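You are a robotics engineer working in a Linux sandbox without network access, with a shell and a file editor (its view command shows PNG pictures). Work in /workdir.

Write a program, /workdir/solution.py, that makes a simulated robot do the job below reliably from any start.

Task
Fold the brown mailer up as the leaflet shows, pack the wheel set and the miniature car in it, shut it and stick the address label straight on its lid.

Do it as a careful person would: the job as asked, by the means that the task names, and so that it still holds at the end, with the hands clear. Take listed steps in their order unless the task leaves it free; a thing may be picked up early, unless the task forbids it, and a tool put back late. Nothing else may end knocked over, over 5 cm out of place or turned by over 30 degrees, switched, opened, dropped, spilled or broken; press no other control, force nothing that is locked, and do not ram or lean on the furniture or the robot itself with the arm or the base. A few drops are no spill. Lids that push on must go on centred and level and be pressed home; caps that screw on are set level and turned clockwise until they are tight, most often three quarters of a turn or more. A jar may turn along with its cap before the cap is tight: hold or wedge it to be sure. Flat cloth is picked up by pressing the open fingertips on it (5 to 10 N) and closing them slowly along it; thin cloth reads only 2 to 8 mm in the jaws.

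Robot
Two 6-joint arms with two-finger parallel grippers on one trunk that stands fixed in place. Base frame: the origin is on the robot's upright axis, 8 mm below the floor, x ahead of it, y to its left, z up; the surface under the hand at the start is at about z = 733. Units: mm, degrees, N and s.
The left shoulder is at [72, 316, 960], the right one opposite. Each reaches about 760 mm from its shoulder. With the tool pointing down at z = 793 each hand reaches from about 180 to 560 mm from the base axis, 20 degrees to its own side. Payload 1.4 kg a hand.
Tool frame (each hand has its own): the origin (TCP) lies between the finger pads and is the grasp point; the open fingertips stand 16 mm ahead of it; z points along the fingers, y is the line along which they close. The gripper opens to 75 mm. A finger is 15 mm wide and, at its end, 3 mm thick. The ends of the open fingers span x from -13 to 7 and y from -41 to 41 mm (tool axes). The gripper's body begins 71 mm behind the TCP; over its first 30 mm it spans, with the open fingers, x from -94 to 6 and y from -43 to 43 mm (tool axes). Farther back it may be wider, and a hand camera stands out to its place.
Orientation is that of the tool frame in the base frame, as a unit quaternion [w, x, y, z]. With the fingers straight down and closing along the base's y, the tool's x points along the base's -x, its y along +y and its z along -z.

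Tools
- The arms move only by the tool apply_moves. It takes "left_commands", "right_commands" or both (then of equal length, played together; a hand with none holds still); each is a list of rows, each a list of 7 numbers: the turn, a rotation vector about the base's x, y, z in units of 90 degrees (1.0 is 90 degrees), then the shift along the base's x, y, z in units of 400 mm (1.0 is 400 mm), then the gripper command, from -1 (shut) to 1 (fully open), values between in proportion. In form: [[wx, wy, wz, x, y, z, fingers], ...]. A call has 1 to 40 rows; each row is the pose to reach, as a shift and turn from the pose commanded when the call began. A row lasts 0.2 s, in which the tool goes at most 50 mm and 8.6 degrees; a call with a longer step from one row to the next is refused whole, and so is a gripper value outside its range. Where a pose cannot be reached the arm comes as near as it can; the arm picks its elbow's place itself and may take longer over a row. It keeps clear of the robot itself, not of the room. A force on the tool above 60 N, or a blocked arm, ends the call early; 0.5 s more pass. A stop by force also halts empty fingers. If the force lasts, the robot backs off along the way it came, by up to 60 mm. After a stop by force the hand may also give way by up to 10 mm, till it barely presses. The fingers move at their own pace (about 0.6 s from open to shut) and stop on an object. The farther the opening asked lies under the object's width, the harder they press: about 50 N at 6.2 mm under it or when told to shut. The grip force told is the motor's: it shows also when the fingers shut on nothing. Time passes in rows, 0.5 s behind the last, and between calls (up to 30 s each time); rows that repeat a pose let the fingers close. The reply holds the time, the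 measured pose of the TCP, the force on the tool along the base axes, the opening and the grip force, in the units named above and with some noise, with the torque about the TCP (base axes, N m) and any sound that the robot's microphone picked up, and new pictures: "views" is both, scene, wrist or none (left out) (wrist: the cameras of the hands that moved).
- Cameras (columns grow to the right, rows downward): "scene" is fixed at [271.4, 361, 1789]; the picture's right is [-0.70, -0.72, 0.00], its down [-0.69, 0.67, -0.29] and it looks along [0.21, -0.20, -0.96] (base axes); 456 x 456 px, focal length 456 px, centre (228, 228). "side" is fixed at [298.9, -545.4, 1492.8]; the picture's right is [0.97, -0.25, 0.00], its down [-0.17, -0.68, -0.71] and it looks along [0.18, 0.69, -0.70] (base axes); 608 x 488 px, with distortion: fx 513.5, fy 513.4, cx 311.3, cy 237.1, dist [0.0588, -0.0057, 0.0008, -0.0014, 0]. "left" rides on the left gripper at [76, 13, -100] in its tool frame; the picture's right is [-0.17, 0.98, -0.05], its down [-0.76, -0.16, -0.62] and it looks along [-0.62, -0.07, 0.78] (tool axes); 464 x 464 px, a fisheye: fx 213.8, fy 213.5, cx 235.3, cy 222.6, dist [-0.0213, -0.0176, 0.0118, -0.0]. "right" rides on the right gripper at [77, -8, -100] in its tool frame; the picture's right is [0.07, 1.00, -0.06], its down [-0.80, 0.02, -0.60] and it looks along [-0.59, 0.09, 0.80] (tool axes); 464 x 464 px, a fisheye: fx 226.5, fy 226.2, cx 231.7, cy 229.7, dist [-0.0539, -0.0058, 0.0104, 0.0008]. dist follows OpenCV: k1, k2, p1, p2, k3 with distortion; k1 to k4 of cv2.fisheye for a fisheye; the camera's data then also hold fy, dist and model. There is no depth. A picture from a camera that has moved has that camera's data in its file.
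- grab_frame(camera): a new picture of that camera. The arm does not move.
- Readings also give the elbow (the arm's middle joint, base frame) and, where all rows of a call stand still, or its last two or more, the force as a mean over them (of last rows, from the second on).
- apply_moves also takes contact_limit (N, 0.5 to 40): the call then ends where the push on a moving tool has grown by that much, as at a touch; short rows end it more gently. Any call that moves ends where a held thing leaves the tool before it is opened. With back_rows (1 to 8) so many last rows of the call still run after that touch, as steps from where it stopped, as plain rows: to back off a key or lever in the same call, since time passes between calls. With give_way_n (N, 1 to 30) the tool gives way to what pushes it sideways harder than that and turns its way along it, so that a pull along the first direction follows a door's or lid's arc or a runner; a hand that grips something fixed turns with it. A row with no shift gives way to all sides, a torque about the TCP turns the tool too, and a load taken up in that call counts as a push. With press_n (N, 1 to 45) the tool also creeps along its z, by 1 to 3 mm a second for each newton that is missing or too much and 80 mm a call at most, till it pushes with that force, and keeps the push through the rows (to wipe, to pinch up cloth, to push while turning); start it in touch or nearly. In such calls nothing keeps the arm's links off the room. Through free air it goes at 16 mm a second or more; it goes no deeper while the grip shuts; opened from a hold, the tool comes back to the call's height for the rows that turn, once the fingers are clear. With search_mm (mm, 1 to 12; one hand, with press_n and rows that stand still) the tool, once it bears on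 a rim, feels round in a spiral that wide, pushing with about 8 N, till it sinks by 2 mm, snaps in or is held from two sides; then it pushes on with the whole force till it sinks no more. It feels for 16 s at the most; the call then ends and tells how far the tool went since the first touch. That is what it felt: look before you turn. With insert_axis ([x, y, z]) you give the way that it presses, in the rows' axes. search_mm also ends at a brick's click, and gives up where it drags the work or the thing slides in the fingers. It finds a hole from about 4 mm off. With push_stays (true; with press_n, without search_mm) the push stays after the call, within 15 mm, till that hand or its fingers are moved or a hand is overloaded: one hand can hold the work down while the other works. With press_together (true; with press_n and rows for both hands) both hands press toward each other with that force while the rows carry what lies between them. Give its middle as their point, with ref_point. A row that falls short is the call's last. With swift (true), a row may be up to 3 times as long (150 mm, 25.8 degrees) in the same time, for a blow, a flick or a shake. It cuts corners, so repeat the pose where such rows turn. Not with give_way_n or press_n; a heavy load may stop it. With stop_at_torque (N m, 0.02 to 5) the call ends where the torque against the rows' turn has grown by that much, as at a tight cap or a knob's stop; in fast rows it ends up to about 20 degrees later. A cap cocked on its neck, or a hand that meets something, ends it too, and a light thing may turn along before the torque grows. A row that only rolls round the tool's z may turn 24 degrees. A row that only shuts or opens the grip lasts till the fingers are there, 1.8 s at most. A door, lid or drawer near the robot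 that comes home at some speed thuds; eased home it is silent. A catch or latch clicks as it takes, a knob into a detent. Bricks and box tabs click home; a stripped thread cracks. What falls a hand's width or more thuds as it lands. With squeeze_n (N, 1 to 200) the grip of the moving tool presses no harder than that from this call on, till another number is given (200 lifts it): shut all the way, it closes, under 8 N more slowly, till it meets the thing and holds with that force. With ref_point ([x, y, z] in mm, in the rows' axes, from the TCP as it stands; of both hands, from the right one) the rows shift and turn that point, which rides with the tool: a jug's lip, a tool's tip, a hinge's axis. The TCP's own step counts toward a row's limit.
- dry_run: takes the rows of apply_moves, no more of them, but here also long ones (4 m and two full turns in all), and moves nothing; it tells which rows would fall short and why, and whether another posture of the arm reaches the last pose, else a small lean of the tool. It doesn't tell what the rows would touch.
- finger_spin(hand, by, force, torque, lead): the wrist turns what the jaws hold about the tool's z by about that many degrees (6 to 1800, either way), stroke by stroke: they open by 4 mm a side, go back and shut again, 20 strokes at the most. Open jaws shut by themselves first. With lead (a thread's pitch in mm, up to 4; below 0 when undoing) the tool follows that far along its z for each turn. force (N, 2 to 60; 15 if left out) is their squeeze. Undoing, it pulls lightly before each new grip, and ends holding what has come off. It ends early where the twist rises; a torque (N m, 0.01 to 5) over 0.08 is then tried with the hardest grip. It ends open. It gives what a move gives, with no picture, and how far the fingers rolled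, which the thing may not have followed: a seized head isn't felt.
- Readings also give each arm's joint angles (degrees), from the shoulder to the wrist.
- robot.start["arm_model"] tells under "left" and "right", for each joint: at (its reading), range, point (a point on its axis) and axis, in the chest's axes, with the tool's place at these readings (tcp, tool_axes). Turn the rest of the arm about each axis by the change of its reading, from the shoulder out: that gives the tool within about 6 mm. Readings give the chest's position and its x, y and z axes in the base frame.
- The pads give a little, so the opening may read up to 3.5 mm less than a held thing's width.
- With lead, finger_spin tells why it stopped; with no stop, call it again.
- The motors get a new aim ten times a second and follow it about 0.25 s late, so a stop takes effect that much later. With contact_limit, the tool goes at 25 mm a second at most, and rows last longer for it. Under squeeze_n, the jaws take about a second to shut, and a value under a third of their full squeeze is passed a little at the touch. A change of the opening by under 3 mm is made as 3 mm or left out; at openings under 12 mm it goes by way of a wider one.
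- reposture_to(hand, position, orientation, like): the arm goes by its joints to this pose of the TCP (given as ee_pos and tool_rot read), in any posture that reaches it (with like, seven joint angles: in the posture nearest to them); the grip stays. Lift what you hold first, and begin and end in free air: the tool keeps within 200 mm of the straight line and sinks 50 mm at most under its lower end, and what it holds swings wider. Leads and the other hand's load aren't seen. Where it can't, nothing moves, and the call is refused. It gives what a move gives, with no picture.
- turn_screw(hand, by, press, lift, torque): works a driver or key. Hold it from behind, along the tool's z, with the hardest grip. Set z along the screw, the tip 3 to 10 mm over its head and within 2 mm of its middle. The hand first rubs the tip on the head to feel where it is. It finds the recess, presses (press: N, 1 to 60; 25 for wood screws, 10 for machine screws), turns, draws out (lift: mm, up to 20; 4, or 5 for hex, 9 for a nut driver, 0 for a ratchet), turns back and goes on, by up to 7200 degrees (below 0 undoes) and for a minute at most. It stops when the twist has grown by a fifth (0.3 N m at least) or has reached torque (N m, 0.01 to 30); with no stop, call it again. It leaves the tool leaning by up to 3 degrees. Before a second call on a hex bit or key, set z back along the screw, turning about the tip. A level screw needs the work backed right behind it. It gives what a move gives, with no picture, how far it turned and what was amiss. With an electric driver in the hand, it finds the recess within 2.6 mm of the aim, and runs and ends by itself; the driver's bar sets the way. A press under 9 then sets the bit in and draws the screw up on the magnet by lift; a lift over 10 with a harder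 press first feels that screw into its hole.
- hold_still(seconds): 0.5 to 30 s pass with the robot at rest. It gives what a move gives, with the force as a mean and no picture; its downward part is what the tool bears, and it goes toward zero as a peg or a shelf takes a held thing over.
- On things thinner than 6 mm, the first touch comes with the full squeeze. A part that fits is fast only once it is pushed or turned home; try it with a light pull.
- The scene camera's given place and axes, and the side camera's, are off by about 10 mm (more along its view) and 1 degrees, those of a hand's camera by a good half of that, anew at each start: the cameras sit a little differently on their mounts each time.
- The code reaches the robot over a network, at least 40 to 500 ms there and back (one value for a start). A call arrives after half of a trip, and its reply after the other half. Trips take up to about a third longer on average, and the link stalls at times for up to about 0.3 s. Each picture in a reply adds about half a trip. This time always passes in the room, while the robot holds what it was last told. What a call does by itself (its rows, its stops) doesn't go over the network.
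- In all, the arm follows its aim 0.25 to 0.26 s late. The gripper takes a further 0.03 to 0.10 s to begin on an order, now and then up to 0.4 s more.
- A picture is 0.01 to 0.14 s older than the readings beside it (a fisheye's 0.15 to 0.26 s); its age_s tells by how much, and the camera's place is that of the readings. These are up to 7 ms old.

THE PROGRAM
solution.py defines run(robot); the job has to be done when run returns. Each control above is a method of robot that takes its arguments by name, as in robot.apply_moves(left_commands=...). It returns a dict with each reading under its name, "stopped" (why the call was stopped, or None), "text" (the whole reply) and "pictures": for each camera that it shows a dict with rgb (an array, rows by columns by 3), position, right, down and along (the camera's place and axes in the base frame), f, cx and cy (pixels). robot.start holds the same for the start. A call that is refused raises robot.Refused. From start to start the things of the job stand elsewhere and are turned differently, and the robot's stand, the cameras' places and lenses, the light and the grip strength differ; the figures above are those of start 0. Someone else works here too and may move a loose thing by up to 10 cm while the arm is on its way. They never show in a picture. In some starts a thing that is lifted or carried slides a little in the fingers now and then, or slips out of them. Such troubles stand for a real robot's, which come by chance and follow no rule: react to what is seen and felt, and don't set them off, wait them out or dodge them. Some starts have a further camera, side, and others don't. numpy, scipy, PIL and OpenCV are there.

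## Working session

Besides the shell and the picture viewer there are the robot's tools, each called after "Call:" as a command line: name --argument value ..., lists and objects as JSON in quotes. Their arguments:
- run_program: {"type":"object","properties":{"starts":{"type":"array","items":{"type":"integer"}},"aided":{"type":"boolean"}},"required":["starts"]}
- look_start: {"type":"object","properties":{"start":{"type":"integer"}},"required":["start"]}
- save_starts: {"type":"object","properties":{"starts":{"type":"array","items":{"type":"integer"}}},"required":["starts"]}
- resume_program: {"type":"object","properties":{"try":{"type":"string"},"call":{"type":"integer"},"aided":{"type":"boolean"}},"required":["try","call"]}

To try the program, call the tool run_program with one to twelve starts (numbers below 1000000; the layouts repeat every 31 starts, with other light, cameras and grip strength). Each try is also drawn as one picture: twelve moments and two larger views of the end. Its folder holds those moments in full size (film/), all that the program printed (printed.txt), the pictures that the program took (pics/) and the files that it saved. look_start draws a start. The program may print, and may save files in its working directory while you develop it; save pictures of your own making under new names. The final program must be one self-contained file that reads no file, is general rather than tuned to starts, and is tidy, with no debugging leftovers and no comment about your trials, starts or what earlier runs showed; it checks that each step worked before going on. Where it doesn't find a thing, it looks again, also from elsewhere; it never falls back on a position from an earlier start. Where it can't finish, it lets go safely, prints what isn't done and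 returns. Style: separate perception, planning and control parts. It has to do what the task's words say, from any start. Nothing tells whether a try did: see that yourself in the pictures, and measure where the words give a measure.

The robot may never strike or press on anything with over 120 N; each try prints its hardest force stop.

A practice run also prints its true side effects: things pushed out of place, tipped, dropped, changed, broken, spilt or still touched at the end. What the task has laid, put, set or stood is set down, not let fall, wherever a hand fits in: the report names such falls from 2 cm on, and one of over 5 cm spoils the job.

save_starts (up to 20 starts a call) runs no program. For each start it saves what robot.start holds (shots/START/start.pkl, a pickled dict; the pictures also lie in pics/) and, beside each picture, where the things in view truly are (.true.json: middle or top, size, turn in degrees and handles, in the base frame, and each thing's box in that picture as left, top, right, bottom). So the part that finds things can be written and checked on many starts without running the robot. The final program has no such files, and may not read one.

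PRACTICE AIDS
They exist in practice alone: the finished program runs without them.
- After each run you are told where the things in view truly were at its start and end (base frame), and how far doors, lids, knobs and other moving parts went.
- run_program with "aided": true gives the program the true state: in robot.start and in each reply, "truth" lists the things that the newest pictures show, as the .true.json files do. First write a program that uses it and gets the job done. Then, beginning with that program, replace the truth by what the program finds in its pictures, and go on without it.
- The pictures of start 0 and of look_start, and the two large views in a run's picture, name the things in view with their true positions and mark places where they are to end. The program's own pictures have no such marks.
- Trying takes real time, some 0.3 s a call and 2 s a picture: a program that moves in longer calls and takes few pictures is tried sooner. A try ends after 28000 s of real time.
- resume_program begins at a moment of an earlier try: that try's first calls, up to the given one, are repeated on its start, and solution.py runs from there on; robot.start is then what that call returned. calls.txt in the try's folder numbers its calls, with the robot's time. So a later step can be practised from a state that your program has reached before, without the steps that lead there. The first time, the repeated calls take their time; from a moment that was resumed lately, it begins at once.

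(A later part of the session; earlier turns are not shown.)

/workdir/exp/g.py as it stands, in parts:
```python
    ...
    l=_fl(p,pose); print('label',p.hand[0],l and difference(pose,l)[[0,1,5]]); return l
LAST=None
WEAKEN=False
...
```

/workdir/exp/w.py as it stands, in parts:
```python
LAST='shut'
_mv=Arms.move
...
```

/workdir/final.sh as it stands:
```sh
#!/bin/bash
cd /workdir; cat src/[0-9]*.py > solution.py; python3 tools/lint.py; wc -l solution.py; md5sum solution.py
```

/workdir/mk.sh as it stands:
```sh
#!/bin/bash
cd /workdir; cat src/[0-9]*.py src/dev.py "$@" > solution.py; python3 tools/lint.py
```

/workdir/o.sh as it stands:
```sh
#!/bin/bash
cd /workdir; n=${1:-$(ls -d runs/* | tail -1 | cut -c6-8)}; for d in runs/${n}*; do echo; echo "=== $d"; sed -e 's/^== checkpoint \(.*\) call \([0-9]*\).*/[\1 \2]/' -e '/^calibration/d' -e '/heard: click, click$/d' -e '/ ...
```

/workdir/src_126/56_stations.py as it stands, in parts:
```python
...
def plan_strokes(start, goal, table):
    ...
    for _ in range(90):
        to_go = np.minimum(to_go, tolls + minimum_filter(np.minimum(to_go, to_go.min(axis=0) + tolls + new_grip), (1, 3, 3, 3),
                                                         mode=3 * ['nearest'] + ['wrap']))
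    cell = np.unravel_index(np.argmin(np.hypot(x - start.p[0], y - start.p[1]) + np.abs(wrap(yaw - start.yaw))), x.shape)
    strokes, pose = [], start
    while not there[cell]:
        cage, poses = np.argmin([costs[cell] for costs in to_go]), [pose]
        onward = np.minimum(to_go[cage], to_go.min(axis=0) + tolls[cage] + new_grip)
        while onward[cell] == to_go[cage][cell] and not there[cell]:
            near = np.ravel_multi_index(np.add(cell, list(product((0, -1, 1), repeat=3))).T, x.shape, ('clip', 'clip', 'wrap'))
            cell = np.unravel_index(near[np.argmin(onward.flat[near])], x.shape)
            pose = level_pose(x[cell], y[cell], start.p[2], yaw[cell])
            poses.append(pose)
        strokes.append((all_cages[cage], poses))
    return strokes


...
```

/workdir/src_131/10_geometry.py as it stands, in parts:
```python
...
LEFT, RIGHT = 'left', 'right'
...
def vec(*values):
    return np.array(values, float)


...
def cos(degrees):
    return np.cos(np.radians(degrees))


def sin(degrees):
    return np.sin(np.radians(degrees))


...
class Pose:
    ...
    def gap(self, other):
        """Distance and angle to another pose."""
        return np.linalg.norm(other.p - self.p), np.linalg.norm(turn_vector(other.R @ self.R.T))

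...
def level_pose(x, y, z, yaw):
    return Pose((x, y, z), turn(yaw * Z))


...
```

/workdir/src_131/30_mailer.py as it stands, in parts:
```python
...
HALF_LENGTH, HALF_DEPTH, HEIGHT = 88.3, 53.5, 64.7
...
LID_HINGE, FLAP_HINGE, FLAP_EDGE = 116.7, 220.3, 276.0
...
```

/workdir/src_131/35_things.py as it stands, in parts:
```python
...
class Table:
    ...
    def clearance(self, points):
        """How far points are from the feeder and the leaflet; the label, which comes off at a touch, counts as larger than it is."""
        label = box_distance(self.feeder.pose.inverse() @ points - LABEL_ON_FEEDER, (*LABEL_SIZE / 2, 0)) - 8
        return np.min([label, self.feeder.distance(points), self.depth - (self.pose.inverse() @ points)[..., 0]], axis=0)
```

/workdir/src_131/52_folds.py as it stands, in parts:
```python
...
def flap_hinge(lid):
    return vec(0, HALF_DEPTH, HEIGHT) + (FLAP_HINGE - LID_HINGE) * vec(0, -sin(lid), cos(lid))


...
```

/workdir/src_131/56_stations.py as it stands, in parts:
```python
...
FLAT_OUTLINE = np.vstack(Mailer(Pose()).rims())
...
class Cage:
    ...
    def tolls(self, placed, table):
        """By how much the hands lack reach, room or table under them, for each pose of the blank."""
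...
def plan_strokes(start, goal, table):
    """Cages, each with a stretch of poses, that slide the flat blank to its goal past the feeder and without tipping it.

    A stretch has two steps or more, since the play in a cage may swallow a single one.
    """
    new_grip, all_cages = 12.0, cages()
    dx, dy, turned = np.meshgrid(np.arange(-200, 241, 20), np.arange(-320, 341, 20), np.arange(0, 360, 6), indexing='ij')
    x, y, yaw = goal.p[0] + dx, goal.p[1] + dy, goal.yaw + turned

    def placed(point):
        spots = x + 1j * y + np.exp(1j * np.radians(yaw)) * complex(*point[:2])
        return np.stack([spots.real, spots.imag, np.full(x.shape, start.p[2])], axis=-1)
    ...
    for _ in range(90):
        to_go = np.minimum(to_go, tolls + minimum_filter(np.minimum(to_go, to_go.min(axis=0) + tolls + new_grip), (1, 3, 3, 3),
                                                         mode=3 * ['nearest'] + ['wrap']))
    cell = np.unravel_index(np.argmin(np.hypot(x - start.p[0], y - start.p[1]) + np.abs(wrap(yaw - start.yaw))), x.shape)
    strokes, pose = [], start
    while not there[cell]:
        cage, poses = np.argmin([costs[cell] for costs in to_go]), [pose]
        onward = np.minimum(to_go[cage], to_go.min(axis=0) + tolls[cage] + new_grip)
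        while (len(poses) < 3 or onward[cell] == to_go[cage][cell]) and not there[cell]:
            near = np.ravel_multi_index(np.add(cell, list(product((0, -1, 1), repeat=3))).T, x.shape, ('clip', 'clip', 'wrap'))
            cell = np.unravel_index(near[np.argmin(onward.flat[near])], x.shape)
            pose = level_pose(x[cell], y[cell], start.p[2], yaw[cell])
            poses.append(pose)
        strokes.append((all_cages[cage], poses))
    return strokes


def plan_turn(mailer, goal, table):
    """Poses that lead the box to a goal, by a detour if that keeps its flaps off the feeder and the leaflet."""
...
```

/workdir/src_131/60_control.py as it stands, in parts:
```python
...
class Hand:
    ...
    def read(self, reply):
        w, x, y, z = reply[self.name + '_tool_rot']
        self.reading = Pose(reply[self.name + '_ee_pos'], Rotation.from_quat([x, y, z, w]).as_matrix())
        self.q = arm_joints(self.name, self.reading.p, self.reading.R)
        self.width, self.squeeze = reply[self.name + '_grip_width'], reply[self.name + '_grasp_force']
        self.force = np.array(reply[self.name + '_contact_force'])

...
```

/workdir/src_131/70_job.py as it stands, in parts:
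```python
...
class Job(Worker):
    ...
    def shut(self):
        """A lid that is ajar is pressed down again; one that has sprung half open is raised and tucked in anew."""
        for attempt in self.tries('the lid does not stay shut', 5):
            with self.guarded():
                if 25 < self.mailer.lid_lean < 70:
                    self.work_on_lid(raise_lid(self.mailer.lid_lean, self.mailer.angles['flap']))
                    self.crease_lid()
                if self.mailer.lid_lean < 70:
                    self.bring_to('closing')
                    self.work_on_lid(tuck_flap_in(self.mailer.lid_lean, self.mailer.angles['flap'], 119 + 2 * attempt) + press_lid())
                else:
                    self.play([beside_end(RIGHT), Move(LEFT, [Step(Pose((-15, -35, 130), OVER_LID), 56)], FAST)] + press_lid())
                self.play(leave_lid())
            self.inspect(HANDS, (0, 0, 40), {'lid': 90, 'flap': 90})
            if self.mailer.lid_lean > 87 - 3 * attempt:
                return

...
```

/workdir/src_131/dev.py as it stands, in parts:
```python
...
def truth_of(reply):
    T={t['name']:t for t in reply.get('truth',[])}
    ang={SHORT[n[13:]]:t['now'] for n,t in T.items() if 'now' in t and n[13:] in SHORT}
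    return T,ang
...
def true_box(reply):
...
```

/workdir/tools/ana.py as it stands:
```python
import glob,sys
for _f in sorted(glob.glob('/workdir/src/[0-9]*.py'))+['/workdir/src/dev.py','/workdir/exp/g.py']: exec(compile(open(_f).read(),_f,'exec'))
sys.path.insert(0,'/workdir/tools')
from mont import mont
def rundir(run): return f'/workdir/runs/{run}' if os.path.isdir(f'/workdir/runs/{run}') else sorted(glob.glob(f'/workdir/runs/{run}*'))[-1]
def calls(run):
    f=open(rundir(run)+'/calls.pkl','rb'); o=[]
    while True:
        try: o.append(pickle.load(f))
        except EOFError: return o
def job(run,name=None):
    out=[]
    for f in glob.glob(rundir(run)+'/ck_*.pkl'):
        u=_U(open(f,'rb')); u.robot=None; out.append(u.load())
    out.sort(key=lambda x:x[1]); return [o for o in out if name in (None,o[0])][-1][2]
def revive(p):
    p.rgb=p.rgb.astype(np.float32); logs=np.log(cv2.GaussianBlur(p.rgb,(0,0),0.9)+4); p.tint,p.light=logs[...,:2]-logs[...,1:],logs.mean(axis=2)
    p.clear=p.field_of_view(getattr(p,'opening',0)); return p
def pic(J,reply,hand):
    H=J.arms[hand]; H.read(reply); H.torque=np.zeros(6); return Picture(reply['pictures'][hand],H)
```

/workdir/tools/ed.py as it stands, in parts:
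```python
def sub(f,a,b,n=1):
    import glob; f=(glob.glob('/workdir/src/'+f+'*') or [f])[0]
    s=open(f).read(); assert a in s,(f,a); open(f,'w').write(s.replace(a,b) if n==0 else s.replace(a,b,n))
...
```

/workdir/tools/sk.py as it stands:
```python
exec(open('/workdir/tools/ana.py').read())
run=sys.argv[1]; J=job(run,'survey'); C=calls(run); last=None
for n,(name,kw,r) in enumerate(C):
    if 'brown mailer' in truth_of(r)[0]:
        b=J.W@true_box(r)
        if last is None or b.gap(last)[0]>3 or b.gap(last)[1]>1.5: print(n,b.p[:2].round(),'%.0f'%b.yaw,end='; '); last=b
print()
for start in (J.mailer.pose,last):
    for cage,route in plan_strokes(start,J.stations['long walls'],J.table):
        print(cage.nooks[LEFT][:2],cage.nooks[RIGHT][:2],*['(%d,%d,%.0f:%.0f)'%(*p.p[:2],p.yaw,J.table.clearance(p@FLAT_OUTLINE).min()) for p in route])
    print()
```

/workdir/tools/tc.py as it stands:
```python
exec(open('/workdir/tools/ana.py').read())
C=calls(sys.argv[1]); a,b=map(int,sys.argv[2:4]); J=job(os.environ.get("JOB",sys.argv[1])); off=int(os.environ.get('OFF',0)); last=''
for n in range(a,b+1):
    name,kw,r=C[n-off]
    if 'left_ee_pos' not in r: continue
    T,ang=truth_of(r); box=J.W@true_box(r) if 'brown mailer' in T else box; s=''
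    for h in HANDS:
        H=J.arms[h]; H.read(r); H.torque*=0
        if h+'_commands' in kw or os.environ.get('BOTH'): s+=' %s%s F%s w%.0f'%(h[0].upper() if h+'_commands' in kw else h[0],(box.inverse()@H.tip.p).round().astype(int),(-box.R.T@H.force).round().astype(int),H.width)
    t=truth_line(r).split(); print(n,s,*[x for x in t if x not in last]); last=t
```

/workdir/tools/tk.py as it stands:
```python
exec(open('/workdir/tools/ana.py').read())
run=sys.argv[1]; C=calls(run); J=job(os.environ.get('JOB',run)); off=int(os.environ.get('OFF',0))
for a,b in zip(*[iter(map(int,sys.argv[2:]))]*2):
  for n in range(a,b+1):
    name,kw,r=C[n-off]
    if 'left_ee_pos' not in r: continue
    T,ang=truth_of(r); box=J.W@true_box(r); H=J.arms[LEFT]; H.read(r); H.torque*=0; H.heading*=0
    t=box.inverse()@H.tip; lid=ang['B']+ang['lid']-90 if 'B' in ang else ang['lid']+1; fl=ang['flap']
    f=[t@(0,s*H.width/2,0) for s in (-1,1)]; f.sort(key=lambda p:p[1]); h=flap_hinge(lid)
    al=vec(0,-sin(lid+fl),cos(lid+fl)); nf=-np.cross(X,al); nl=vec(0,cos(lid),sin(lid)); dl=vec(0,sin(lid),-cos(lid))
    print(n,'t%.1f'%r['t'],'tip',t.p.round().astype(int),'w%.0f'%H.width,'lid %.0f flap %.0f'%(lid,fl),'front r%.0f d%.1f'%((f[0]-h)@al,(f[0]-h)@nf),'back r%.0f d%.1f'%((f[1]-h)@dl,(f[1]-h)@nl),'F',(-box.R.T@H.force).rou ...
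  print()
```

```bash
cd /workdir && grep -n "def crease_flap" src/52_folds.py; sed -n '/^def crease_flap/,$p' src/52_folds.py; cat src/30_mailer.py | head -70
```

```text
242:def crease_flap(lid, flap):
def crease_flap(lid, flap):
    """Leaves the lid upright. The flap is bent no more than needed, since its spring holds the lid shut."""
    bend = np.linspace((lid + flap, lid), (86, -38), 9)
    return [Move(LEFT, [on_flap(lid + flap, lid, 50, out=100)], FAST), Move(LEFT, [on_flap(lid + flap, lid, 50)], BRISK),
            Move(LEFT, [on_flap(lid + flap, lid)], rest=3), Move(LEFT, [on_flap(*angles) for angles in bend], BRISK, rest=DWELL),
            Move(LEFT, [on_flap(80, lid) for lid in (-20, -5, 8)], BRISK), Move(LEFT, [on_flap(78, -2), on_flap(78, -2, 50)], rest=2),
            Move(LEFT, [on_flap(78, -2, 50, out=110)], BRISK), Move(LEFT, [on_flap(5, 0, OPEN, out=130)], FAST)]


def raise_lid(start, flap):
    """Shut fingers lead the half open lid back by the edge of its flap."""
    def at(lid, ahead=0.0, up=0.0):
        edge = flap_hinge(lid) + (FLAP_EDGE - FLAP_HINGE) * vec(0, -sin(lid + flap), cos(lid + flap))
        return Step(pointing(edge + (-15, 3 - ahead, up - 24), X, (-10, -15)), 0)

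    return [Move(LEFT, [at(start, 30, 70)], FAST), Move(LEFT, [at(start, 30)], BRISK),
            Move(LEFT, [at(lid) for lid in np.linspace(start, -30, 8)], rest=DWELL), Move(LEFT, [at(5, 30), at(5, 30, 50)])]


def crease_wing(hand):
    """One finger sweeps the wing round to the lid, at first well ahead since the box gives way; then the other backs the lid."""
    end = END[hand]

    def at(angle, push=1.0, out=0.0, radius=41):
        u, v = WING_HINGE + radius * cos(angle) + 4 * sin(angle) + out, HALF_DEPTH - radius * sin(angle) + 4 * cos(angle)
        span = OPEN if angle < 90 else min(OPEN, np.interp(angle, [90, 110], [75, 56]) - v)
        force = push * (spring(110, angle, radius) + np.interp(angle, [0, 15, 60, 105], [0, 5, 5, 0]))
        return Step(pointing((end * u, v + span / 2, 123 + 0.6 * out), (-end, 0), (55 * end, 0)), span,
                    (-end * force * sin(angle), -force * max(cos(angle), 0), 0))

    return [Move(hand, [at(-20, out=60)], FAST), Move(hand, [at(-20)], BRISK), Move(hand, [at(angle) for angle in range(0, 91, 15)]),
            Move(hand, [at(angle) for angle in (*range(100, 161, 10), 165)], rest=DWELL),
            Move(hand, [at(angle, 0) for angle in range(150, 89, -15)]), Move(hand, [at(90, 0, out=90)], BRISK)]


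def on_lid(lid, depth):
    """A point on the outside of the lid, that far from the flap's crease, and its normal."""
    normal = vec(0, cos(lid), sin(lid))
    return flap_hinge(lid) + depth * vec(0, sin(lid), -cos(lid)) + CARD / 2 * normal - 15 * X, normal


def tuck_flap_in(start, flap_at_rest, bent=119):
    """Astride the flap's crease the left hand lowers the lid, bending the flap just as far as it takes to pass the front wall."""
    def astride(lid, flap, radius, slack=0.0, down=2.8, up=0.0):
        (behind, normal), along = on_lid(lid, 34), vec(0, -sin(lid + flap), cos(lid + flap))
        on_the_flap = flap_hinge(lid) + radius * along - CARD / 2 * np.cross(X, along) - 15 * X
        leaning = turn(max(-12, bearing((behind - on_the_flap)[1:])) * X)
        span = min(OPEN, (behind - on_the_flap) @ normal / (leaning[:, 1] @ normal) + slack)
        return Step(Pose(on_the_flap + leaning[:, 1] * span / 2 + up * Z, leaning @ OVER_LID), span,
                    down * np.cross(normal, X) - np.interp(lid, [12, 22, 64], [0, 2.1, 3.2]) * normal)

    above, touching = (astride(start, np.clip(flap_at_rest, 50, 75), 42, 20, 0, up) for up in (30, 0))
    return [Move(LEFT, [Step(pointing((-170, -20, 230), X, (-30, 0)), OPEN), above], FAST),
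            Move(LEFT, [touching, astride(start + 3, 85, 42, 18, 1.5), astride(8, 100, 42, 10, 2.3)]),
            Move(LEFT, [astride(*place) for place in ((18, 104, 42, 2), (27, bent - 3, 39), (36, bent, 37), (45, bent, 37),
                                                      (55, bent + 3, 36), (64, bent + 1, 33), (72, 108, 27, 3, 2))], steered=4)]


def over_lid(lid, lean, force, span=OPEN):
    (point, normal), leaning = on_lid(lid, 43), turn(lean * X)
    return Step(Pose(point - leaning[:, 1] * span / 2, leaning @ OVER_LID), span, -force * normal)


def press_lid():
    return [Move(LEFT, [over_lid(77, 9, 5, 54), over_lid(80, 2, 6, 62), over_lid(82, 3, 6.5)], rest=2),
            Move(LEFT, [over_lid(85, 5, 7), over_lid(90, 10, 8)], CREEP, rest=3), Move(LEFT, [over_lid(90, 10, 20)], rest=DWELL)]


def leave_lid():
    return [Move(LEFT, [over_lid(90, 10, 0), over_lid(80, 10, 0)], CREEP), Move(LEFT, [over_lid(80, 10, 0).pose.shifted(80 * Z)], BRISK)]


HOLD_FOR_LID = hold_down(RIGHT, (10, -20), NEAR_END, (0, -52), 35)
HOLD_FOR_BACK_WALL = hold_down(RIGHT, (-10, -46), NEAR_END, (0, -54), 25, height=12)
HOLD_FOR_FRONT_WALL = [Move(LEFT, [pointing((-50, v, w), NEAR_END, (-10, 0)) for v, w in ((130, 270), (-15, 265), (-15, 100))], FAST),
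                       *hold_down(LEFT, (-50, 14), NEAR_END, (-12, -2), 45, height=50)]
HOLD_BY_FLAT_END = {hand: hold_down(hand, (131 * END[hand], -12), NEAR_SIDE, (0, -22), 30, grip=26, height=80) for hand in HANDS}
HOLD_FOR_ROLLING = hold_down(RIGHT, (40, -15), NEAR_SIDE, (9, -24), 20, height=80)
HOLD_BY_RIGHT_RIM = hold_down(RIGHT, (83, -25), NEAR_SIDE, (64, 0), 17, level=HEIGHT - CARD)
LEAVE_RIGHT_RIM = [Move(RIGHT, [HOLD_BY_RIGHT_RIM[-1].steps[0].pose.shifted(shift) for shift in ((0, 0, 0), (10, 0, 14), (35, 0, 35))])]
HOLD_BY_LEFT_WALL = grip_end_wall(LEFT)
HOLD_BY_FRONT_WALL = {hand: grip_front_wall(hand) for hand in HANDS}
GRIP_FOR_TURNING = grip_front_wall(LEFT, u=30, w=32, lean=14, force=1)


# =====================================================================================================
# Models: the mailer
#
# Its frame lies on the table under the middle of its floor: u along its length, v toward the lid, w up.
# =====================================================================================================

CARD = 3.0
HALF_LENGTH, HALF_DEPTH, HEIGHT = 88.3, 53.5, 64.7
EAR_HINGE, WING_HINGE, TOP_HINGE, INNER_HINGE, INNER_EDGE = 85.0, 77.0, 151.4, 158.1, 220.0
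LID_HINGE, FLAP_HINGE, FLAP_EDGE = 116.7, 220.3, 276.0
END = {LEFT: -1, RIGHT: 1}


class Panel:
    """A flat piece of the blank, hinged to its parent along a crease across `outward`, that far from the middle."""

    def __init__(self, parent, outward, crease, outline):
        self.parent, self.axis, self.pivot = parent, np.cross(outward, Z), crease * outward + CARD / 2 * Z
        corners = np.c_[np.array(outline, float), np.full(len(outline), CARD / 2)]
        if np.cross(corners, np.roll(corners, -1, axis=0))[:, 2].sum() < 0:
            corners = corners[::-1]
        self.rim, self.marks, self.tangents = trace(corners)
        self.sides = ConvexHull(corners[:, :2]).equations

    def fold(self, angle):
        rotation = turn(angle * self.axis)
        return Pose(self.pivot - rotation @ self.pivot, rotation)

    def hides(self, points, eye):
        """Which points, given in the frame of the flat panel, it hides from an eye."""
        depth, height = points[:, 2] - CARD / 2, eye[2] - CARD / 2
        crossing = points + (eye - points) * (depth / (depth - height + 1e-9))[:, None]
        return (depth * np.sign(height) < -1) & np.all(crossing[:, :2] @ self.sides[:, :2].T + self.sides[:, 2] < 2, axis=1)


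def trace(corners, spacing=5.0):
    """A closed outline in short pieces; and points along its longer sides, with their directions."""
    rim, marks, tangents = [], [], []
    for start, end in zip(corners, np.roll(corners, -1, axis=0)):
        length, along = np.linalg.norm(end - start), unit(end - start)
        rim += list(np.linspace(start, end, 1 + int(length / 15), endpoint=False))
        for distance in np.linspace(3, length - 3, int(length / spacing)) if length >= 10 else ():
            marks.append(start + distance * along)
            tangents.append(along)
    return np.array(rim), np.array(marks), np.array(tangents)


def cut_panels():
    def whole(half):
        return half + [(-u, v) for u, v in half[::-1]]

    flap_corner = [(50.5 + 22 * cos(a), 254 + 22 * sin(a)) for a in range(0, 91, 18)]
    panels = {
        'floor': Panel(None, X, 0, whole([(HALF_LENGTH, -HALF_DEPTH), (HALF_LENGTH, HALF_DEPTH)])),
        'front': Panel('floor', -Y, HALF_DEPTH,
                       whole([(4, -107.5), (10, -116.6), (EAR_HINGE, -116.6), (EAR_HINGE, -HALF_DEPTH)])),
        'back': Panel('floor', Y, HALF_DEPTH, whole([(EAR_HINGE, HALF_DEPTH), (EAR_HINGE, LID_HINGE)])),
        'lid': Panel('back', Y, LID_HINGE, whole([(WING_HINGE, LID_HINGE), (WING_HINGE, FLAP_HINGE)])),
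        'flap': Panel('lid', Y, FLAP_HINGE, whole([(72.5, FLAP_HINGE)] + flap_corner))}
    ear = [(EAR_HINGE, 56.5), (135, 60), (135, 99), (110, 113), (EAR_HINGE, 114)]
    wing = [(WING_HINGE, 119.5), (90, 122), (100, 127), (110, 135), (120, 146), (131, 161), (131, 192), (WING_HINGE, 212)]
    inner = [(INNER_HINGE, 50), (INNER_EDGE, 48), (INNER_EDGE, 39), (223.5, 37), (223.5, 19), (INNER_EDGE, 17)]
    for side, end in END.items():
        for name, parent, crease, outline in (
                ('front ear', 'front', EAR_HINGE, [(u, -v) for u, v in ear]),
                ('back ear', 'back', EAR_HINGE, ear),
                ('wing', 'lid', WING_HINGE, wing),
                ('outer', 'floor', HALF_LENGTH, [(HALF_LENGTH, HALF_DEPTH), (TOP_HINGE, HALF_DEPTH)]),
```

```bash
cd /workdir && ./o.sh 132 | grep 'tuck\|==' | cut -c1-260; sed -n '/def steer_through/,/^    def [a-z]*(/p' src/60_control.py | head -40
```

```text
=== runs/132_start221
 #464 tuck l16 f105 e-1,-1 p-0.3| l27 f118 e-1,-1 p-0.6| l35 f120 e-1,-1 p-0.2| l44 f120 e-1,-1 p0.4| l67 f110 e0,3 p1.3|
=== runs/132_start222
 #447 tuck l16 f106 e0,-0 p-0.3| l26 f119 e-0,-0 p-0.7| l34 f122 e0,0 p-0.3| l43 f122 e-0,0 p0.1| l70 f108 e-1,-0 p0.9|
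=== runs/132_start223
 #438 tuck l15 f107 e1,-1 p-0.3| l27 f119 e-0,-2 p-0.8| l33 f125 e2,-2 p-0.5| l42 f125 e2,-1 p-0.2| l68 f112 e1,0 p0.4|
=== runs/132_start224
 #411 tuck l16 f108 e-0,-2 p-0.3| l27 f119 e-1,-1 p-0.7| l36 f122 e-1,-1 p-0.3| l45 f122 e-1,-1 p0.2| l69 f108 e0,0 p1.2|
=== runs/132_start225
 #447 tuck l16 f104 e-0,-1 p-0.3| l29 f112 e-3,-1 p-0.7| l35 f118 e-0,-0 p-0.1| l44 f118 e0,-0 p0.3| l68 f106 e3,2 p1.2|
=== runs/132_start226
 #446 tuck l16 f105 e-0,-1 p-0.3| l28 f115 e-2,-1 p-0.7| l37 f118 e-2,-2 p-0.1| l46 f118 e-1,-1 p0.5| l69 f108 e-0,-0 p1.4|
=== runs/132_start227
 #415 tuck l15 f104 e1,1 p-0.3| l26 f115 e-1,1 p-0.8| l36 f118 e-2,-0 p-0.4| l45 f118 e-2,-0 p0.3| l70 f106 e0,-0 p1.3|
=== runs/132_start228
 #497 tuck l15 f109 e1,-2 p-0.3| l27 f118 e-1,-2 p-0.8| l35 f123 e0,-1 p-0.4| l44 f123 e0,-1 p0.0| l71 f105 e1,-2 p0.8|
=== runs/132_start229
 #435 tuck l16 f105 e-1,-1 p-0.3| l25 f120 e0,-0 p-0.6| l33 f122 e0,0 p-0.3| l42 f121 e-0,0 p0.1| l69 f110 e-1,0 p1.0|
=== runs/132_start230
 #509 tuck l16 f109 e-0,-3 p-0.3| l26 f122 e1,-2 p-0.7| l34 f126 e3,-1 p-0.4| l43 f126 e3,-1 p-0.3| l66 f114 e2,2 p0.3|
=== runs/132_start301
=== runs/132_start305
 #457 tuck l17 f106 e-2,-2 p-0.3| l26 f119 e-1,-1 p-0.5| l34 f124 e0,-0 p-0.1| l43 f124 e0,-0 p0.3| l64 f114 e5,5 p1.1|
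    def steer_through(self, name, steps, checked):
        """The push is corrected by how far the fingers miss each step; where they have run ahead, they are brought back."""
        def go(stretch):
            self.move({name: [Step(step.pose, step.grip, step.push + extra) for step in stretch]}, BRISK)

        extra = np.zeros(3)
        for step in steps[:checked]:
            onward = unit(step.pose.p - self[name].aim.p)
            for _ in range(3):
                go([step])
                miss = self[name].tip.p - step.pose.p
                extra = np.clip(extra - 0.09 * miss, -4, 4)
                if miss @ onward < 4:
                    break
        go(steps[checked:])

    def follow(self, origin, goals, views=None, carrying=False, **options):
```

```bash
cd /workdir && python3 tools/sk.py 132_start301; ./o.sh 132 | sed -n '/start301/,/==.*start305/p' | cut -c1-250 | head -40
```

```text
0 [391.  79.] -119; 61 [373.  48.] -101; 62 [383.  52.] -96; 69 [394.  67.] -80; 85 [399.  61.] -79; 
[-135.   -53.5] [102. 115.] (391,78,-119:63) (410,60,-110:31) (410,60,-104:20) (390,60,-98:31) (390,60,-92:25) (390,60,-86:22) (390,80,-80:16) (410,60,-74:6)
[-77. 210.] [135.  -53.5] (410,60,-74:6) (410,40,-68:11) (410,20,-62:16) (390,40,-56:29) (390,60,-50:27) (410,40,-44:20) (410,60,-38:23) (410,60,-32:35) (430,60,-26:30) (430,60,-20:43) (430,60,-14:52) (430,60,-8:46) (410,60,-2:61) (410,40,4:64) (430,60,10:38)

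[-135.   -53.5] [135.   53.5] (398,61,-79:14) (410,60,-74:6) (410,60,-74:6)
[-77. 210.] [135.  -53.5] (410,60,-74:6) (410,40,-68:11) (410,20,-62:16) (390,40,-56:29) (390,60,-50:27) (410,40,-44:20) (410,60,-38:23) (410,60,-32:35) (430,60,-26:30) (430,60,-20:43) (430,60,-14:52) (430,60,-8:46) (410,60,-2:61) (410,40,4:64) (430,60,10:38)

=== runs/132_start301
table [178.3 526.7 734.5] 18 360.0 feeder [443.2 -307.4] -108 stations 430,60,10:2 450,60,-90:0 450,20,-80:5 440,120,-90:2 440,0,-90:1 410,100,-90:4
[survey 20]
 #38 wheel [309. 502.] 39 [74. 66.] err [-9.2 5.9] 1
 #63 stroke [-135. -53.5] 8 [410. 60.] -74 -> [375. 46.] -100
 #85 fit 0.62 [5 1 0]
do | slide_blank | tries | <run_path>.Failure: the flat mailer could not be slid into place

=== runs/132_start305
```

```bash
cd /workdir && BOTH=1 python3 tools/tc.py 132_start301 54 112 | cut -c1-150; ls runs/132_start301 runs/132_start301/film | head -70
```

```text
54  L[-415 -145   47] F[ 0 -1  1] w0 r[586 136 250] F[ 1  0 -1] w0 box [398, 82, 733] -118 t0
55  L[-413 -145   93] F[0 0 1] w0 r[586 135 250] F[1 1 0] w0
56  L[-380 -168  202] F[-2  1  0] w0 r[586 135 250] F[ 0 -1  0] w0
57  L[-57 -41 177] F[ 1 -1 -1] w0 R[113  51 178] F[-1  1  0] w0
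58  L[-150  -68   31] F[ 0  0 -2] w0 R[117 132  30] F[ 0 -1  0] w0
59  L[-150  -68   -2] F[ 1  0 -6] w0 R[116 131  -1] F[ 1  1 -6] w0
60  L[-146  -66   -2] F[ 1  2 -1] w0 R[112 125   1] F[-2  1 -1] w0
61  L[-139  -68   -2] F[ 0 -2 -4] w0 R[ 99 126   0] F[-4  4 -7] w0 [381, 51, 734] -100
62  L[-144  -82   17] F[ 0 -1  0] w0 R[ 88 150  18] F[ 2 -3  1] w0 [391, 56, -95
63  L[-147  -88  117] F[0 0 1] w0 R[ 93 155 117] F[-1  1  1] w0
64  L[-79 -19 176] F[-1 -1  0] w0 R[115   1 176] F[ 1 -1  0] w0
65  L[-91 -12 176] F[0 1 1] w0 R[102   7 178] F[-1  1  0] w0
66  L[-150  -69   30] F[ 0 -1 -1] w0 R[151  70  30] F[-1  0 -1] w0
67  L[-150  -68   -2] F[-1  0 -7] w0 R[151  71  -1] F[ 3 -1 -7] w0
68  L[-149  -68   -2] F[ 2  1 -2] w0 R[145  65   0] F[ 0  0 -1] w0
69  L[-138  -63   -2] F[ 3  0 -2] w0 R[145  75   0] F[ 1  2 -4] w0 [402, 70, -79
70  L[-134  -65   18] F[ 0 -1  0] w0 R[152  88  18] F[-2  5  0] w0 68, -78
71  L[-138  -69  118] F[-2 -2  0] w0 R[159  95 119] F[-2  5  1] w0
72  L[-105   18  176] F[0 0 0] w0 R[ 88 -18 176] F[ 1 -2  0] w0
73  L[-106   18  176] F[-2 -2  0] w0 R[ 86 -19 176] F[-1 -2  0] w0
74  L[-152  -72   29] F[ 1  1 -1] w0 R[150  67  31] F[-2  3  0] w0
75  L[-150  -72   -2] F[ 0  0 -7] w0 R[149  67  -1] F[ 0 -1 -6] w0
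76  L[-150  -71   -2] F[ 1  2 -3] w0 R[142  64   0] F[ 2 -6  0] w0
77  L[-143  -68   -2] F[ 2  1 -2] w0 R[146  66   0] F[ 2  1 -4] w0
78  L[-134  -62   18] F[-1  0  0] w0 R[153  88  18] F[0 0 1] w0
79  L[-138  -68  118] F[0 0 0] w0 R[157  96 120] F[ 1 -2  0] w0
80  L[-103   19  176] F[ 0 -1 -1] w0 R[ 90 -18 176] F[ 1 -2 -1] w0
81  L[-107   17  176] F[ 0 -1  0] w0 R[ 84 -20 176] F[ 0 -2  0] w0
82  L[-151  -70   30] F[-1 -3  0] w0 R[149  69  32] F[ 1 -2 -1] w0
83  L[-151  -72   -2] F[ 0  1 -7] w0 R[149  67  -1] F[ 3 -3 -8] w0
84  L[-151  -71   -2] F[ 1  2 -4] w0 R[146  65   0] F[ 0 -3 -1] w0
85  L[-138  -65   -2] F[ 1  1 -4] w0 R[146  64   0] F[ 0  3 -2] w0 [406, 65,
86  L[-139  -66   17] F[ 0 -1  1] w0 R[148  86  18] F[0 0 1] w0
87  L[-144  -71  118] F[0 0 1] w0 R[153  93 123] F[-3  5  1] w0
88  L[-102   18  176] F[ 0 -1  0] w0 R[ 90 -19 175] F[ 0 -1  0] w0
89  L[-107   17  176] F[-1 -1  0] w0 R[ 84 -21 175] F[ 0 -1 -1] w0
90  L[-150  -70   32] F[ 0 -1 -2] w0 R[150  68  31] F[ 1 -4  0] w0
91  L[-150  -72   -2] F[ 0  0 -8] w0 R[149  67  -1] F[ 0  0 -5] w0
92  L[-150  -71   -2] F[ 1  1 -2] w0 R[145  65   0] F[ 0 -3 -1] w0
93  L[-148  -71   -2] F[ 1  1 -1] w0 R[148  67   0] F[ 1  1 -4] w0
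94  L[-138  -66   18] F[ 0 -1  0] w0 R[147  84  17] F[-2  5  0] w0
95  L[-141  -72  118] F[ 0 -1  1] w0 R[154  91 117] F[-2  3  1] w0
96  L[-103   18  176] F[ 0 -1 -1] w0 R[ 89 -19 175] F[ 0 -2 -1] w0
97  L[-107   17  176] F[ 0 -1  0] w0 R[ 83 -21 175] F[ 1 -1  0] w0
98  L[-151  -70   31] F[0 0 0] w0 R[149  68  30] F[ 1 -4  0] w0
99  L[-150  -71   -2] F[-1  0 -6] w0 R[149  67  -1] F[ 1  1 -4] w0
100  L[-150  -71   -2] F[ 1  2 -3] w0 R[144  65   0] F[ 0 -2 -1] w0
101  L[-148  -71   -2] F[ 3  2 -1] w0 R[148  67   0] F[ 0  2 -4] w0
102  L[-138  -67   17] F[0 0 0] w0 R[149  85  17] F[0 1 1] w0
103  L[-143  -71  117] F[1 1 2] w0 R[155  91 118] F[-2  5  0] w0
104  L[-103   18  177] F[ 0 -2  0] w0 R[ 89 -19 175] F[ 1 -1 -1] w0
105  L[-107   17  176] F[ 1 -1  0] w0 R[ 84 -21 176] F[ 0 -2  1] w0
106  L[-151  -72   31] F[ 0 -1 -2] w0 R[149  70  31] F[0 1 0] w0
107  L[-151  -73   -2] F[ 0  1 -6] w0 R[149  68  -1] F[ 0  2 -5] w0
108  L[-150  -72   -2] F[ 1  1 -2] w0 R[145  65   1] F[ 1 -5  0] w0
109  L[-147  -72   -2] F[ 2  2 -1] w0 R[148  68   0] F[-1  3 -4] w0
110  L[-139  -68   18] F[1 0 0] w0 R[149  86  19] F[0 0 0] w0
111  L[-143  -73  118] F[1 0 1] w0 R[155  90 121] F[-3  6  2] w0
112  L[-102   18  176] F[ 0 -1 -1] w0 R[ 88 -19 175] F[ 1 -1 -1] w0
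runs/132_start301:
calls.pkl
calls.txt
ck_63.10_360.6_-291.4.pkl
film
film.png
fit_057.pkl
fit_061.pkl
fit_064.pkl
fit_065.pkl
fit_069.pkl
fit_072.pkl
fit_073.pkl
fit_077.pkl
fit_080.pkl
fit_081.pkl
fit_085.pkl
fit_088.pkl
fit_089.pkl
fit_093.pkl
fit_096.pkl
fit_097.pkl
fit_101.pkl
fit_104.pkl
fit_105.pkl
fit_109.pkl
fit_112.pkl
fit_113.pkl
fit_117.pkl
fit_120.pkl
fit_121.pkl
fit_125.pkl
fit_128.pkl
fit_129.pkl
fit_133.pkl
fit_136.pkl
fit_137.pkl
fit_141.pkl
fit_144.pkl
fit_145.pkl
fit_149.pkl
fit_152.pkl
out.txt
pics
printed.txt
solution.py
survey.pkl

runs/132_start301/film:
00_0s.png
01_18s.png
02_46s.png
03_82s.png
04_105s.png
05_128s.png
06_162s.png
07_195s.png
08_252s.png
09_309s.png
10_392s.png
11_463s.png
```

```bash
cd /workdir && cat tools/ed.py && python3 - <<'E'
exec(open('tools/ed.py').read())
sub('56_','''        while (len(poses) < 3 or onward[cell] == to_go[cage][cell]) and not there[cell]:''','''        while onward[cell] == to_go[cage][cell] and not there[cell]:''')
sub('56_','''        strokes.append((all_cages[cage], poses))
    return strokes
''','''        strokes.append((all_cages[cage], poses))
    for (_, poses), (_, following) in zip(strokes, strokes[1:]):
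        poses += following[1:max(1, 5 - len(poses))]
    return strokes
''')
sub('56_','''A stretch has two steps or more, since the play in a cage may swallow a single one.''','''A short stretch runs on into the next one, since the play in a cage might swallow it.''')
E
cat > /tmp/t.py <<'E'
exec(open('/workdir/tools/ana.py').read())
J=job('132_start301','survey'); z=J.mailer.pose.p[2]
for start in (J.mailer.pose,level_pose(383,52,z,-96),level_pose(399,61,z,-79),level_pose(405,50,z,-70)):
    for cage,route in plan_strokes(start,J.stations['long walls'],J.table):
        print(cage.nooks[LEFT][:2],cage.nooks[RIGHT][:2],*['(%d,%d,%.0f:%.0f t%.0f)'%(*p.p[:2],p.yaw,J.table.clearance(p@FLAT_OUTLINE).min(),cage.tolls(lambda q:(p@q)[None],J.table)[0]) for p in route])
    print()
E
python3 /tmp/t.py
```

```text
def sub(f,a,b,n=1):
    import glob; f=(glob.glob('/workdir/src/'+f+'*') or [f])[0]
    s=open(f).read(); assert a in s,(f,a); open(f,'w').write(s.replace(a,b) if n==0 else s.replace(a,b,n))
def between(f,a,b,new):
    import glob; f=(glob.glob('/workdir/src/'+f+'*') or [f])[0]
    s=open(f).read(); i=s.index(a); j=s.index(b,i+1) if b else len(s); open(f,'w').write(s[:i]+new+s[j:])
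[-135.   -53.5] [102. 115.] (391,78,-119:63 t1) (410,60,-110:31 t1) (410,60,-104:20 t1) (390,60,-98:31 t1) (390,60,-92:25 t1) (390,60,-86:22 t1) (390,80,-80:16 t2) (410,60,-74:6 t4)
[-77. 210.] [135.  -53.5] (410,60,-74:6 t15) (410,40,-68:11 t4) (410,20,-62:16 t1) (390,40,-56:29 t1) (390,60,-50:27 t1) (410,40,-44:20 t1) (410,60,-38:23 t1) (410,60,-32:35 t1) (430,60,-26:30 t1) (430,60,-20:43 t1) (430,60,-14:52 t1) (430,60,-8:46 t1) (410,60,-2:61 t1) (410,40,4:64 t1) (430,60,10:38 t1)

[-135.   -53.5] [135.   53.5] (383,52,-96:38 t0) (390,60,-92:25 t0) (390,60,-86:22 t0) (390,80,-80:16 t1) (410,60,-74:6 t3)
[-77. 210.] [135.  -53.5] (410,60,-74:6 t15) (410,40,-68:11 t4) (410,20,-62:16 t1) (390,40,-56:29 t1) (390,60,-50:27 t1) (410,40,-44:20 t1) (410,60,-38:23 t1) (410,60,-32:35 t1) (430,60,-26:30 t1) (430,60,-20:43 t1) (430,60,-14:52 t1) (430,60,-8:46 t1) (410,60,-2:61 t1) (410,40,4:64 t1) (430,60,10:38 t1)

[-135.   -53.5] [135.   53.5] (399,61,-79:14 t1) (410,60,-74:6 t3) (410,40,-68:11 t35) (410,20,-62:16 t101)
[-77. 210.] [135.  -53.5] (410,60,-74:6 t15) (410,40,-68:11 t4) (410,20,-62:16 t1) (390,40,-56:29 t1) (390,60,-50:27 t1) (410,40,-44:20 t1) (410,60,-38:23 t1) (410,60,-32:35 t1) (430,60,-26:30 t1) (430,60,-20:43 t1) (430,60,-14:52 t1) (430,60,-8:46 t1) (410,60,-2:61 t1) (410,40,4:64 t1) (430,60,10:38 t1)

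[-77. 210.] [135.  -53.5] (405,50,-70:14 t11) (410,20,-62:16 t1) (390,40,-56:29 t1) (390,60,-50:27 t1) (410,40,-44:20 t1) (410,60,-38:23 t1) (410,60,-32:35 t1) (430,60,-26:30 t1) (430,60,-20:43 t1) (430,60,-14:52 t1) (430,60,-8:46 t1) (410,60,-2:61 t1) (410,40,4:64 t1) (430,60,10:38 t1)
```

```bash
cd /workdir && python3 - <<'E'
exec(open('tools/ed.py').read())
sub('56_','''        poses += following[1:max(1, 5 - len(poses))]
''','''        if len(poses) < 3:
            poses.append(following[1])
''')
sub('56_','''A short stretch runs on into the next one, since the play in a cage might swallow it.''','''A stretch of a single step runs on into the next one, since the play in a cage might swallow it.''')
sub('exp/g.py',"LAST=None","LAST='slide_blank'")
E
python3 /tmp/t.py | cut -c1-200; ./mk.sh exp/g.py
```

```text
[-135.   -53.5] [102. 115.] (391,78,-119:63 t1) (410,60,-110:31 t1) (410,60,-104:20 t1) (390,60,-98:31 t1) (390,60,-92:25 t1) (390,60,-86:22 t1) (390,80,-80:16 t2) (410,60,-74:6 t4)
[-77. 210.] [135.  -53.5] (410,60,-74:6 t15) (410,40,-68:11 t4) (410,20,-62:16 t1) (390,40,-56:29 t1) (390,60,-50:27 t1) (410,40,-44:20 t1) (410,60,-38:23 t1) (410,60,-32:35 t1) (430,60,-26:30 t1) (43

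[-135.   -53.5] [135.   53.5] (383,52,-96:38 t0) (390,60,-92:25 t0) (390,60,-86:22 t0) (390,80,-80:16 t1) (410,60,-74:6 t3)
[-77. 210.] [135.  -53.5] (410,60,-74:6 t15) (410,40,-68:11 t4) (410,20,-62:16 t1) (390,40,-56:29 t1) (390,60,-50:27 t1) (410,40,-44:20 t1) (410,60,-38:23 t1) (410,60,-32:35 t1) (430,60,-26:30 t1) (43

[-135.   -53.5] [135.   53.5] (399,61,-79:14 t1) (410,60,-74:6 t3) (410,40,-68:11 t35)
[-77. 210.] [135.  -53.5] (410,60,-74:6 t15) (410,40,-68:11 t4) (410,20,-62:16 t1) (390,40,-56:29 t1) (390,60,-50:27 t1) (410,40,-44:20 t1) (410,60,-38:23 t1) (410,60,-32:35 t1) (430,60,-26:30 t1) (43

[-77. 210.] [135.  -53.5] (405,50,-70:14 t11) (410,20,-62:16 t1) (390,40,-56:29 t1) (390,60,-50:27 t1) (410,40,-44:20 t1) (410,60,-38:23 t1) (410,60,-32:35 t1) (430,60,-26:30 t1) (430,60,-20:43 t1) (4
```

Call:
resume_program --try "132_start301" --call 20 --aided true

```text
start 301: the program ran to its end; ended at 313 s after 85 calls; force stops 0; side effects: none; picture: runs/133_start301/film.png
truly, at the start (base frame, mm): brown mailer middle [398.0, 82.0, 733.0], turned -118.0 degrees; wheel set middle [363.0, 303.0, 741.0], turned 92.0 degrees; brown mailer inside top [402.0, 80.0, 735.0], turned -118.0 degrees; miniature car middle [436.0, 453.0, 742.0], turned 50.0 degrees; address label middle [415.0, -287.0, 807.0], turned -106.0 degrees; brown mailer right front ear middle [273.0, 26.0, 733.0], turned to -0.0 degrees (shut 90.0, open 0.0); brown mailer right wall top middle [325.0, -54.0, 733.0], turned to 0.0 degrees (shut 90.0, open 0.0); brown mailer right outer wall middle [342.0, -24.0, 733.0], turned to -0.0 degrees (shut 90.0, open 0.0); brown mailer right inner wall middle [309.0, -85.0, 733.0], turned to 0.0 degrees (shut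 90.0, open 0.0); brown mailer right back ear middle [421.0, -53.0, 733.0], turned to 0.0 degrees (shut 90.0, open 0.0); brown mailer front wall middle [324.0, 122.0, 733.0], turned to 0.0 degrees (shut 90.0, open 0.0); brown mailer left front ear middle [376.0, 217.0, 733.0], turned to -0.0 degrees (shut 90.0, open 0.0); brown mailer back wall middle [473.0, 42.0, 733.0], turned to -0.0 degrees (shut 90.0, open 0.0); brown mailer left outer wall middle [455.0, 188.0, 733.0], turned to -0.0 degrees (shut 90.0, open 0.0); brown mailer left wall top middle [472.0, 218.0, 733.0], turned to 0.0 degrees (shut 90.0, open 0.0); brown mailer right lid wing middle [499.0, -86.0, 733.0], turned to 0.0 degrees (shut 90.0, open 0.0)
truly, at the end (base frame, mm): brown mailer middle [447.0, 68.0, 734.0], turned 7.0 degrees; wheel set middle [320.0, 498.0, 741.0], turned -142.0 degrees; brown mailer inside top [446.0, 72.0, 735.0], turned 7.0 degrees; miniature car middle [467.0, 514.0, 742.0], turned 28.0 degrees; address label middle [415.0, -287.0, 807.0], turned -106.0 degrees; brown mailer left outer wall middle [328.0, 54.0, 734.0], turned to 0.0 degrees (shut 90.0, open 0.0); brown mailer left wall top middle [293.0, 50.0, 734.0], turned to 0.0 degrees (shut 90.0, open 0.0); brown mailer left front ear middle [349.0, -28.0, 734.0], turned to 0.1 degrees (shut 90.0, open 0.0); brown mailer left back ear middle [329.0, 138.0, 734.0], turned to 0.1 degrees (shut 90.0, open 0.0); brown mailer front wall middle [457.0, -16.0, 734.0], turned to 0.0 degrees (shut 90.0, open 0.0); brown mailer left inner wall middle [259.0, 45.0, 734.0], turned to 0.0 degrees (shut 90.0, open 0.0); brown mailer back wall middle [436.0, 153.0, 734.0], turned to -0.0 degrees (shut 90.0, open 0.0);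 brown mailer left lid wing middle [327.0, 223.0, 734.0], turned to 0.0 degrees (shut 90.0, open 0.0); brown mailer lid middle [426.0, 235.0, 734.0], turned to -0.0 degrees (shut 90.0, open 0.0); brown mailer right outer wall middle [566.0, 83.0, 734.0], turned to 0.4 degrees (shut 90.0, open 0.0); brown mailer right front ear middle [564.0, -2.0, 734.0], turned to -0.0 degrees (shut 90.0, open 0.0)
truly, parts that move: brown mailer right front ear turns from 90 (shut) to 0 (open) degrees: -0 at the start, -0 to -0 on the way, -0 at the end; brown mailer right wall top turns from 90 (shut) to 0 (open) degrees: 0 at the start, 0 to 0.1 on the way, 0.1 at the end; brown mailer right outer wall turns from 90 (shut) to 0 (open) degrees: -0 at the start, -0 to 1 on the way, 0.4 at the end; brown mailer right inner wall turns from 90 (shut) to 0 (open) degrees: 0 at the start, 0 to 0 on the way, 0 at the end; brown mailer right back ear turns from 90 (shut) to 0 (open) degrees: 0 at the start, 0 to 0 on the way, 0 at the end; brown mailer front wall turns from 90 (shut) to 0 (open) degrees: 0 at the start, 0 to 0 on the way, 0 at the end; brown mailer left front ear turns from 90 (shut) to 0 (open) degrees: -0 at the start, -0 to 0.1 on the way, 0.1 at the end; brown mailer back wall turns from 90 (shut) to 0 (open) degrees: -0 at the start, -0 to -0 on the way, -0 at the end
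```

```bash
cd /workdir && ./final.sh; ./o.sh | cut -c1-250; python3 - <<'E'
exec(open('/workdir/tools/ana.py').read())
J=job('132_start301','survey'); C=calls('133'); last=None
for n,(name,kw,r) in enumerate(C):
    if 'brown mailer' in truth_of(r)[0]:
        b=J.W@true_box(r)
        if last is None or b.gap(last)[0]>3 or b.gap(last)[1]>1.5: print(n+20,b.p[:2].round(),'%.0f'%b.yaw,end='; '); last=b
E
```

```text
2536 solution.py
8a9eebb2aad4313be45a284ac9d4795c  solution.py

=== runs/133_start301
resumed survey 132_start301 0.20
 #38 wheel [309. 501.] 37 [75. 66.] err [-9. 5.6] -1
 #62 fit 0.60 [4 1 1]
[slide_blank 105]
20 [391.  79.] -119; 61 [396.  55.] -92; 62 [411.  59.] -81; 70 [414.  45.] -75; 78 [420.  36.] -48; 79 [445.  60.] -19; 80 [440.  63.] 6; 
```

```bash
cd /workdir && python3 - <<'E'
exec(open('/workdir/tools/ana.py').read())
for d in sorted(glob.glob('/workdir/runs/13[012]_*')):
    run=os.path.basename(d); C=calls(run); A={}; out=[]
    for name,kw,r in C:
        T,ang=truth_of(r)
        if 'lid' in ang and 'flap' in ang and 40<ang['lid']<80 and ang['flap']>90: out.append('%.0f:%.0f'%(ang['lid'],ang['flap']))
    print(run,*out)
for lid in range(40,75,3):
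    for fl in range(90,130):
        tip=flap_hinge(lid)+(FLAP_EDGE-FLAP_HINGE)*vec(0,-sin(lid+fl),cos(lid+fl))
        if tip[2]>HEIGHT+1.5 or tip[1]>-HALF_DEPTH+3: print(lid,fl,tip[1:].round(),end='; '); break
E
```

```text
130_start304 43:120 72:103
131_start304 70:93 70:93 48:117 65:114
132_start221 44:120 67:110
132_start222 43:122 70:108
132_start223 42:125 48:130 68:112
132_start224 45:122 58:126 69:108
132_start225 44:118 59:115 68:106
132_start226 46:118 69:108
132_start227 45:118 60:122 70:106
132_start228 44:123 57:126 71:105
132_start229 42:121 69:110
132_start230 43:126 66:114
132_start301
132_start305 43:124 64:114
40 90 [-56. 108.]; 43 90 [-58. 102.]; 46 90 [-60.  97.]; 49 90 [-61.  91.]; 52 90 [-62.  85.]; 55 90 [-63.  78.]; 58 90 [-64.  72.]; 61 90 [-64.  66.]; 64 105 [-50.  55.]; 67 105 [-50.  50.]; 70 104 [-50.  45.]; 73 102 [-50.  40.]; 
```

```bash
cd /workdir && cp -r src src_133 && ./o.sh 132 | sed -n '/start227/,/==.*start228/p' | grep '^\[' | tr '\n' ' '; python3 tools/tk.py 132_start227 408 416; python3 - <<'E'
exec(open('tools/ed.py').read())
sub('52_','''((18, 104, 42, 2), (27, bent - 3, 39), (36, bent, 37), (45, bent, 37),
                                                      (55, bent + 3, 36), (64, bent + 1, 33), (72, 108, 27, 3, 2))]''','''((18, 100, 42, 2), (27, 102, 39), (36, 104, 37), (45, bent, 37),
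                                                      (55, bent + 3, 36), (64, bent + 1, 33), (72, 106, 27, 3, 2))]''')
sub('52_','bent=119','bent=115')
sub('70_','119 + 2 * attempt','115 + 3 * attempt')
sub('exp/g.py',"LAST='slide_blank'","LAST='shut'")
E
./mk.sh exp/g.py
```

```text
[survey 20][slide_blank 88] [prise_edges 116][back_wall 150][front_wall 174][right_ears 216][left_ears 255][left_wall 274][right_wall 295][pack 339] [crease_lid 392] [shut 428] [stick_label 446] [smooth_label 490] 408 t1085.7 tip [-14  44 214] w59 lid -0 flap 64 front r57 d27.7 back r-41 d19.1 F [0.2 5.2 2.1] sq0 W 94.1 94.3
409 t1089.0 tip [-14  24 149] w55 lid 8 flap 101 front r43 d2.4 back r25 d8.8 F [-0.3 -0.2 -2.1] sq0 W 94.1 94.3
410 t1090.6 tip [-14   9 138] w51 lid 16 flap 104 front r46 d2.5 back r33 d0.0 F [-0.5 -1.7 -2.3] sq1 W 94.1 94.3
411 t1091.8 tip [-15   1 128] w41 lid 27 flap 115 front r39 d2.6 back r33 d0.1 F [-1.9 -2.  -3.7] sq2 W 94.1 94.3
412 t1093.4 tip [-15  -8 118] w39 lid 37 flap 118 front r37 d2.9 back r33 d-0.2 F [-0.8 -1.9 -4.1] sq2 W 94.1 94.3
413 t1094.5 tip [-15 -16 108] w39 lid 46 flap 118 front r37 d2.9 back r33 d0.3 F [-0.5 -1.  -5.1] sq4 W 94.1 94.3
414 t1096.3 tip [-16 -23  90] w36 lid 61 flap 122 front r34 d2.9 back r33 d1.3 F [-0.7 -0.5 -1.8] sq2 W 94.1 94.2
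415 t1098.4 tip [-17 -30  79] w42 lid 71 flap 106 front r30 d2.4 back r34 d0.9 F [-0.5  1.  -2.8] sq3 W 94.1 94.2
416 t1100.9 tip [-21 -51  62] w75 lid 92 flap 88 front r-0 d38.9 back r36 d1.0 F [-1.3 -1.8 -4.2] sq0 W None 94.2
```

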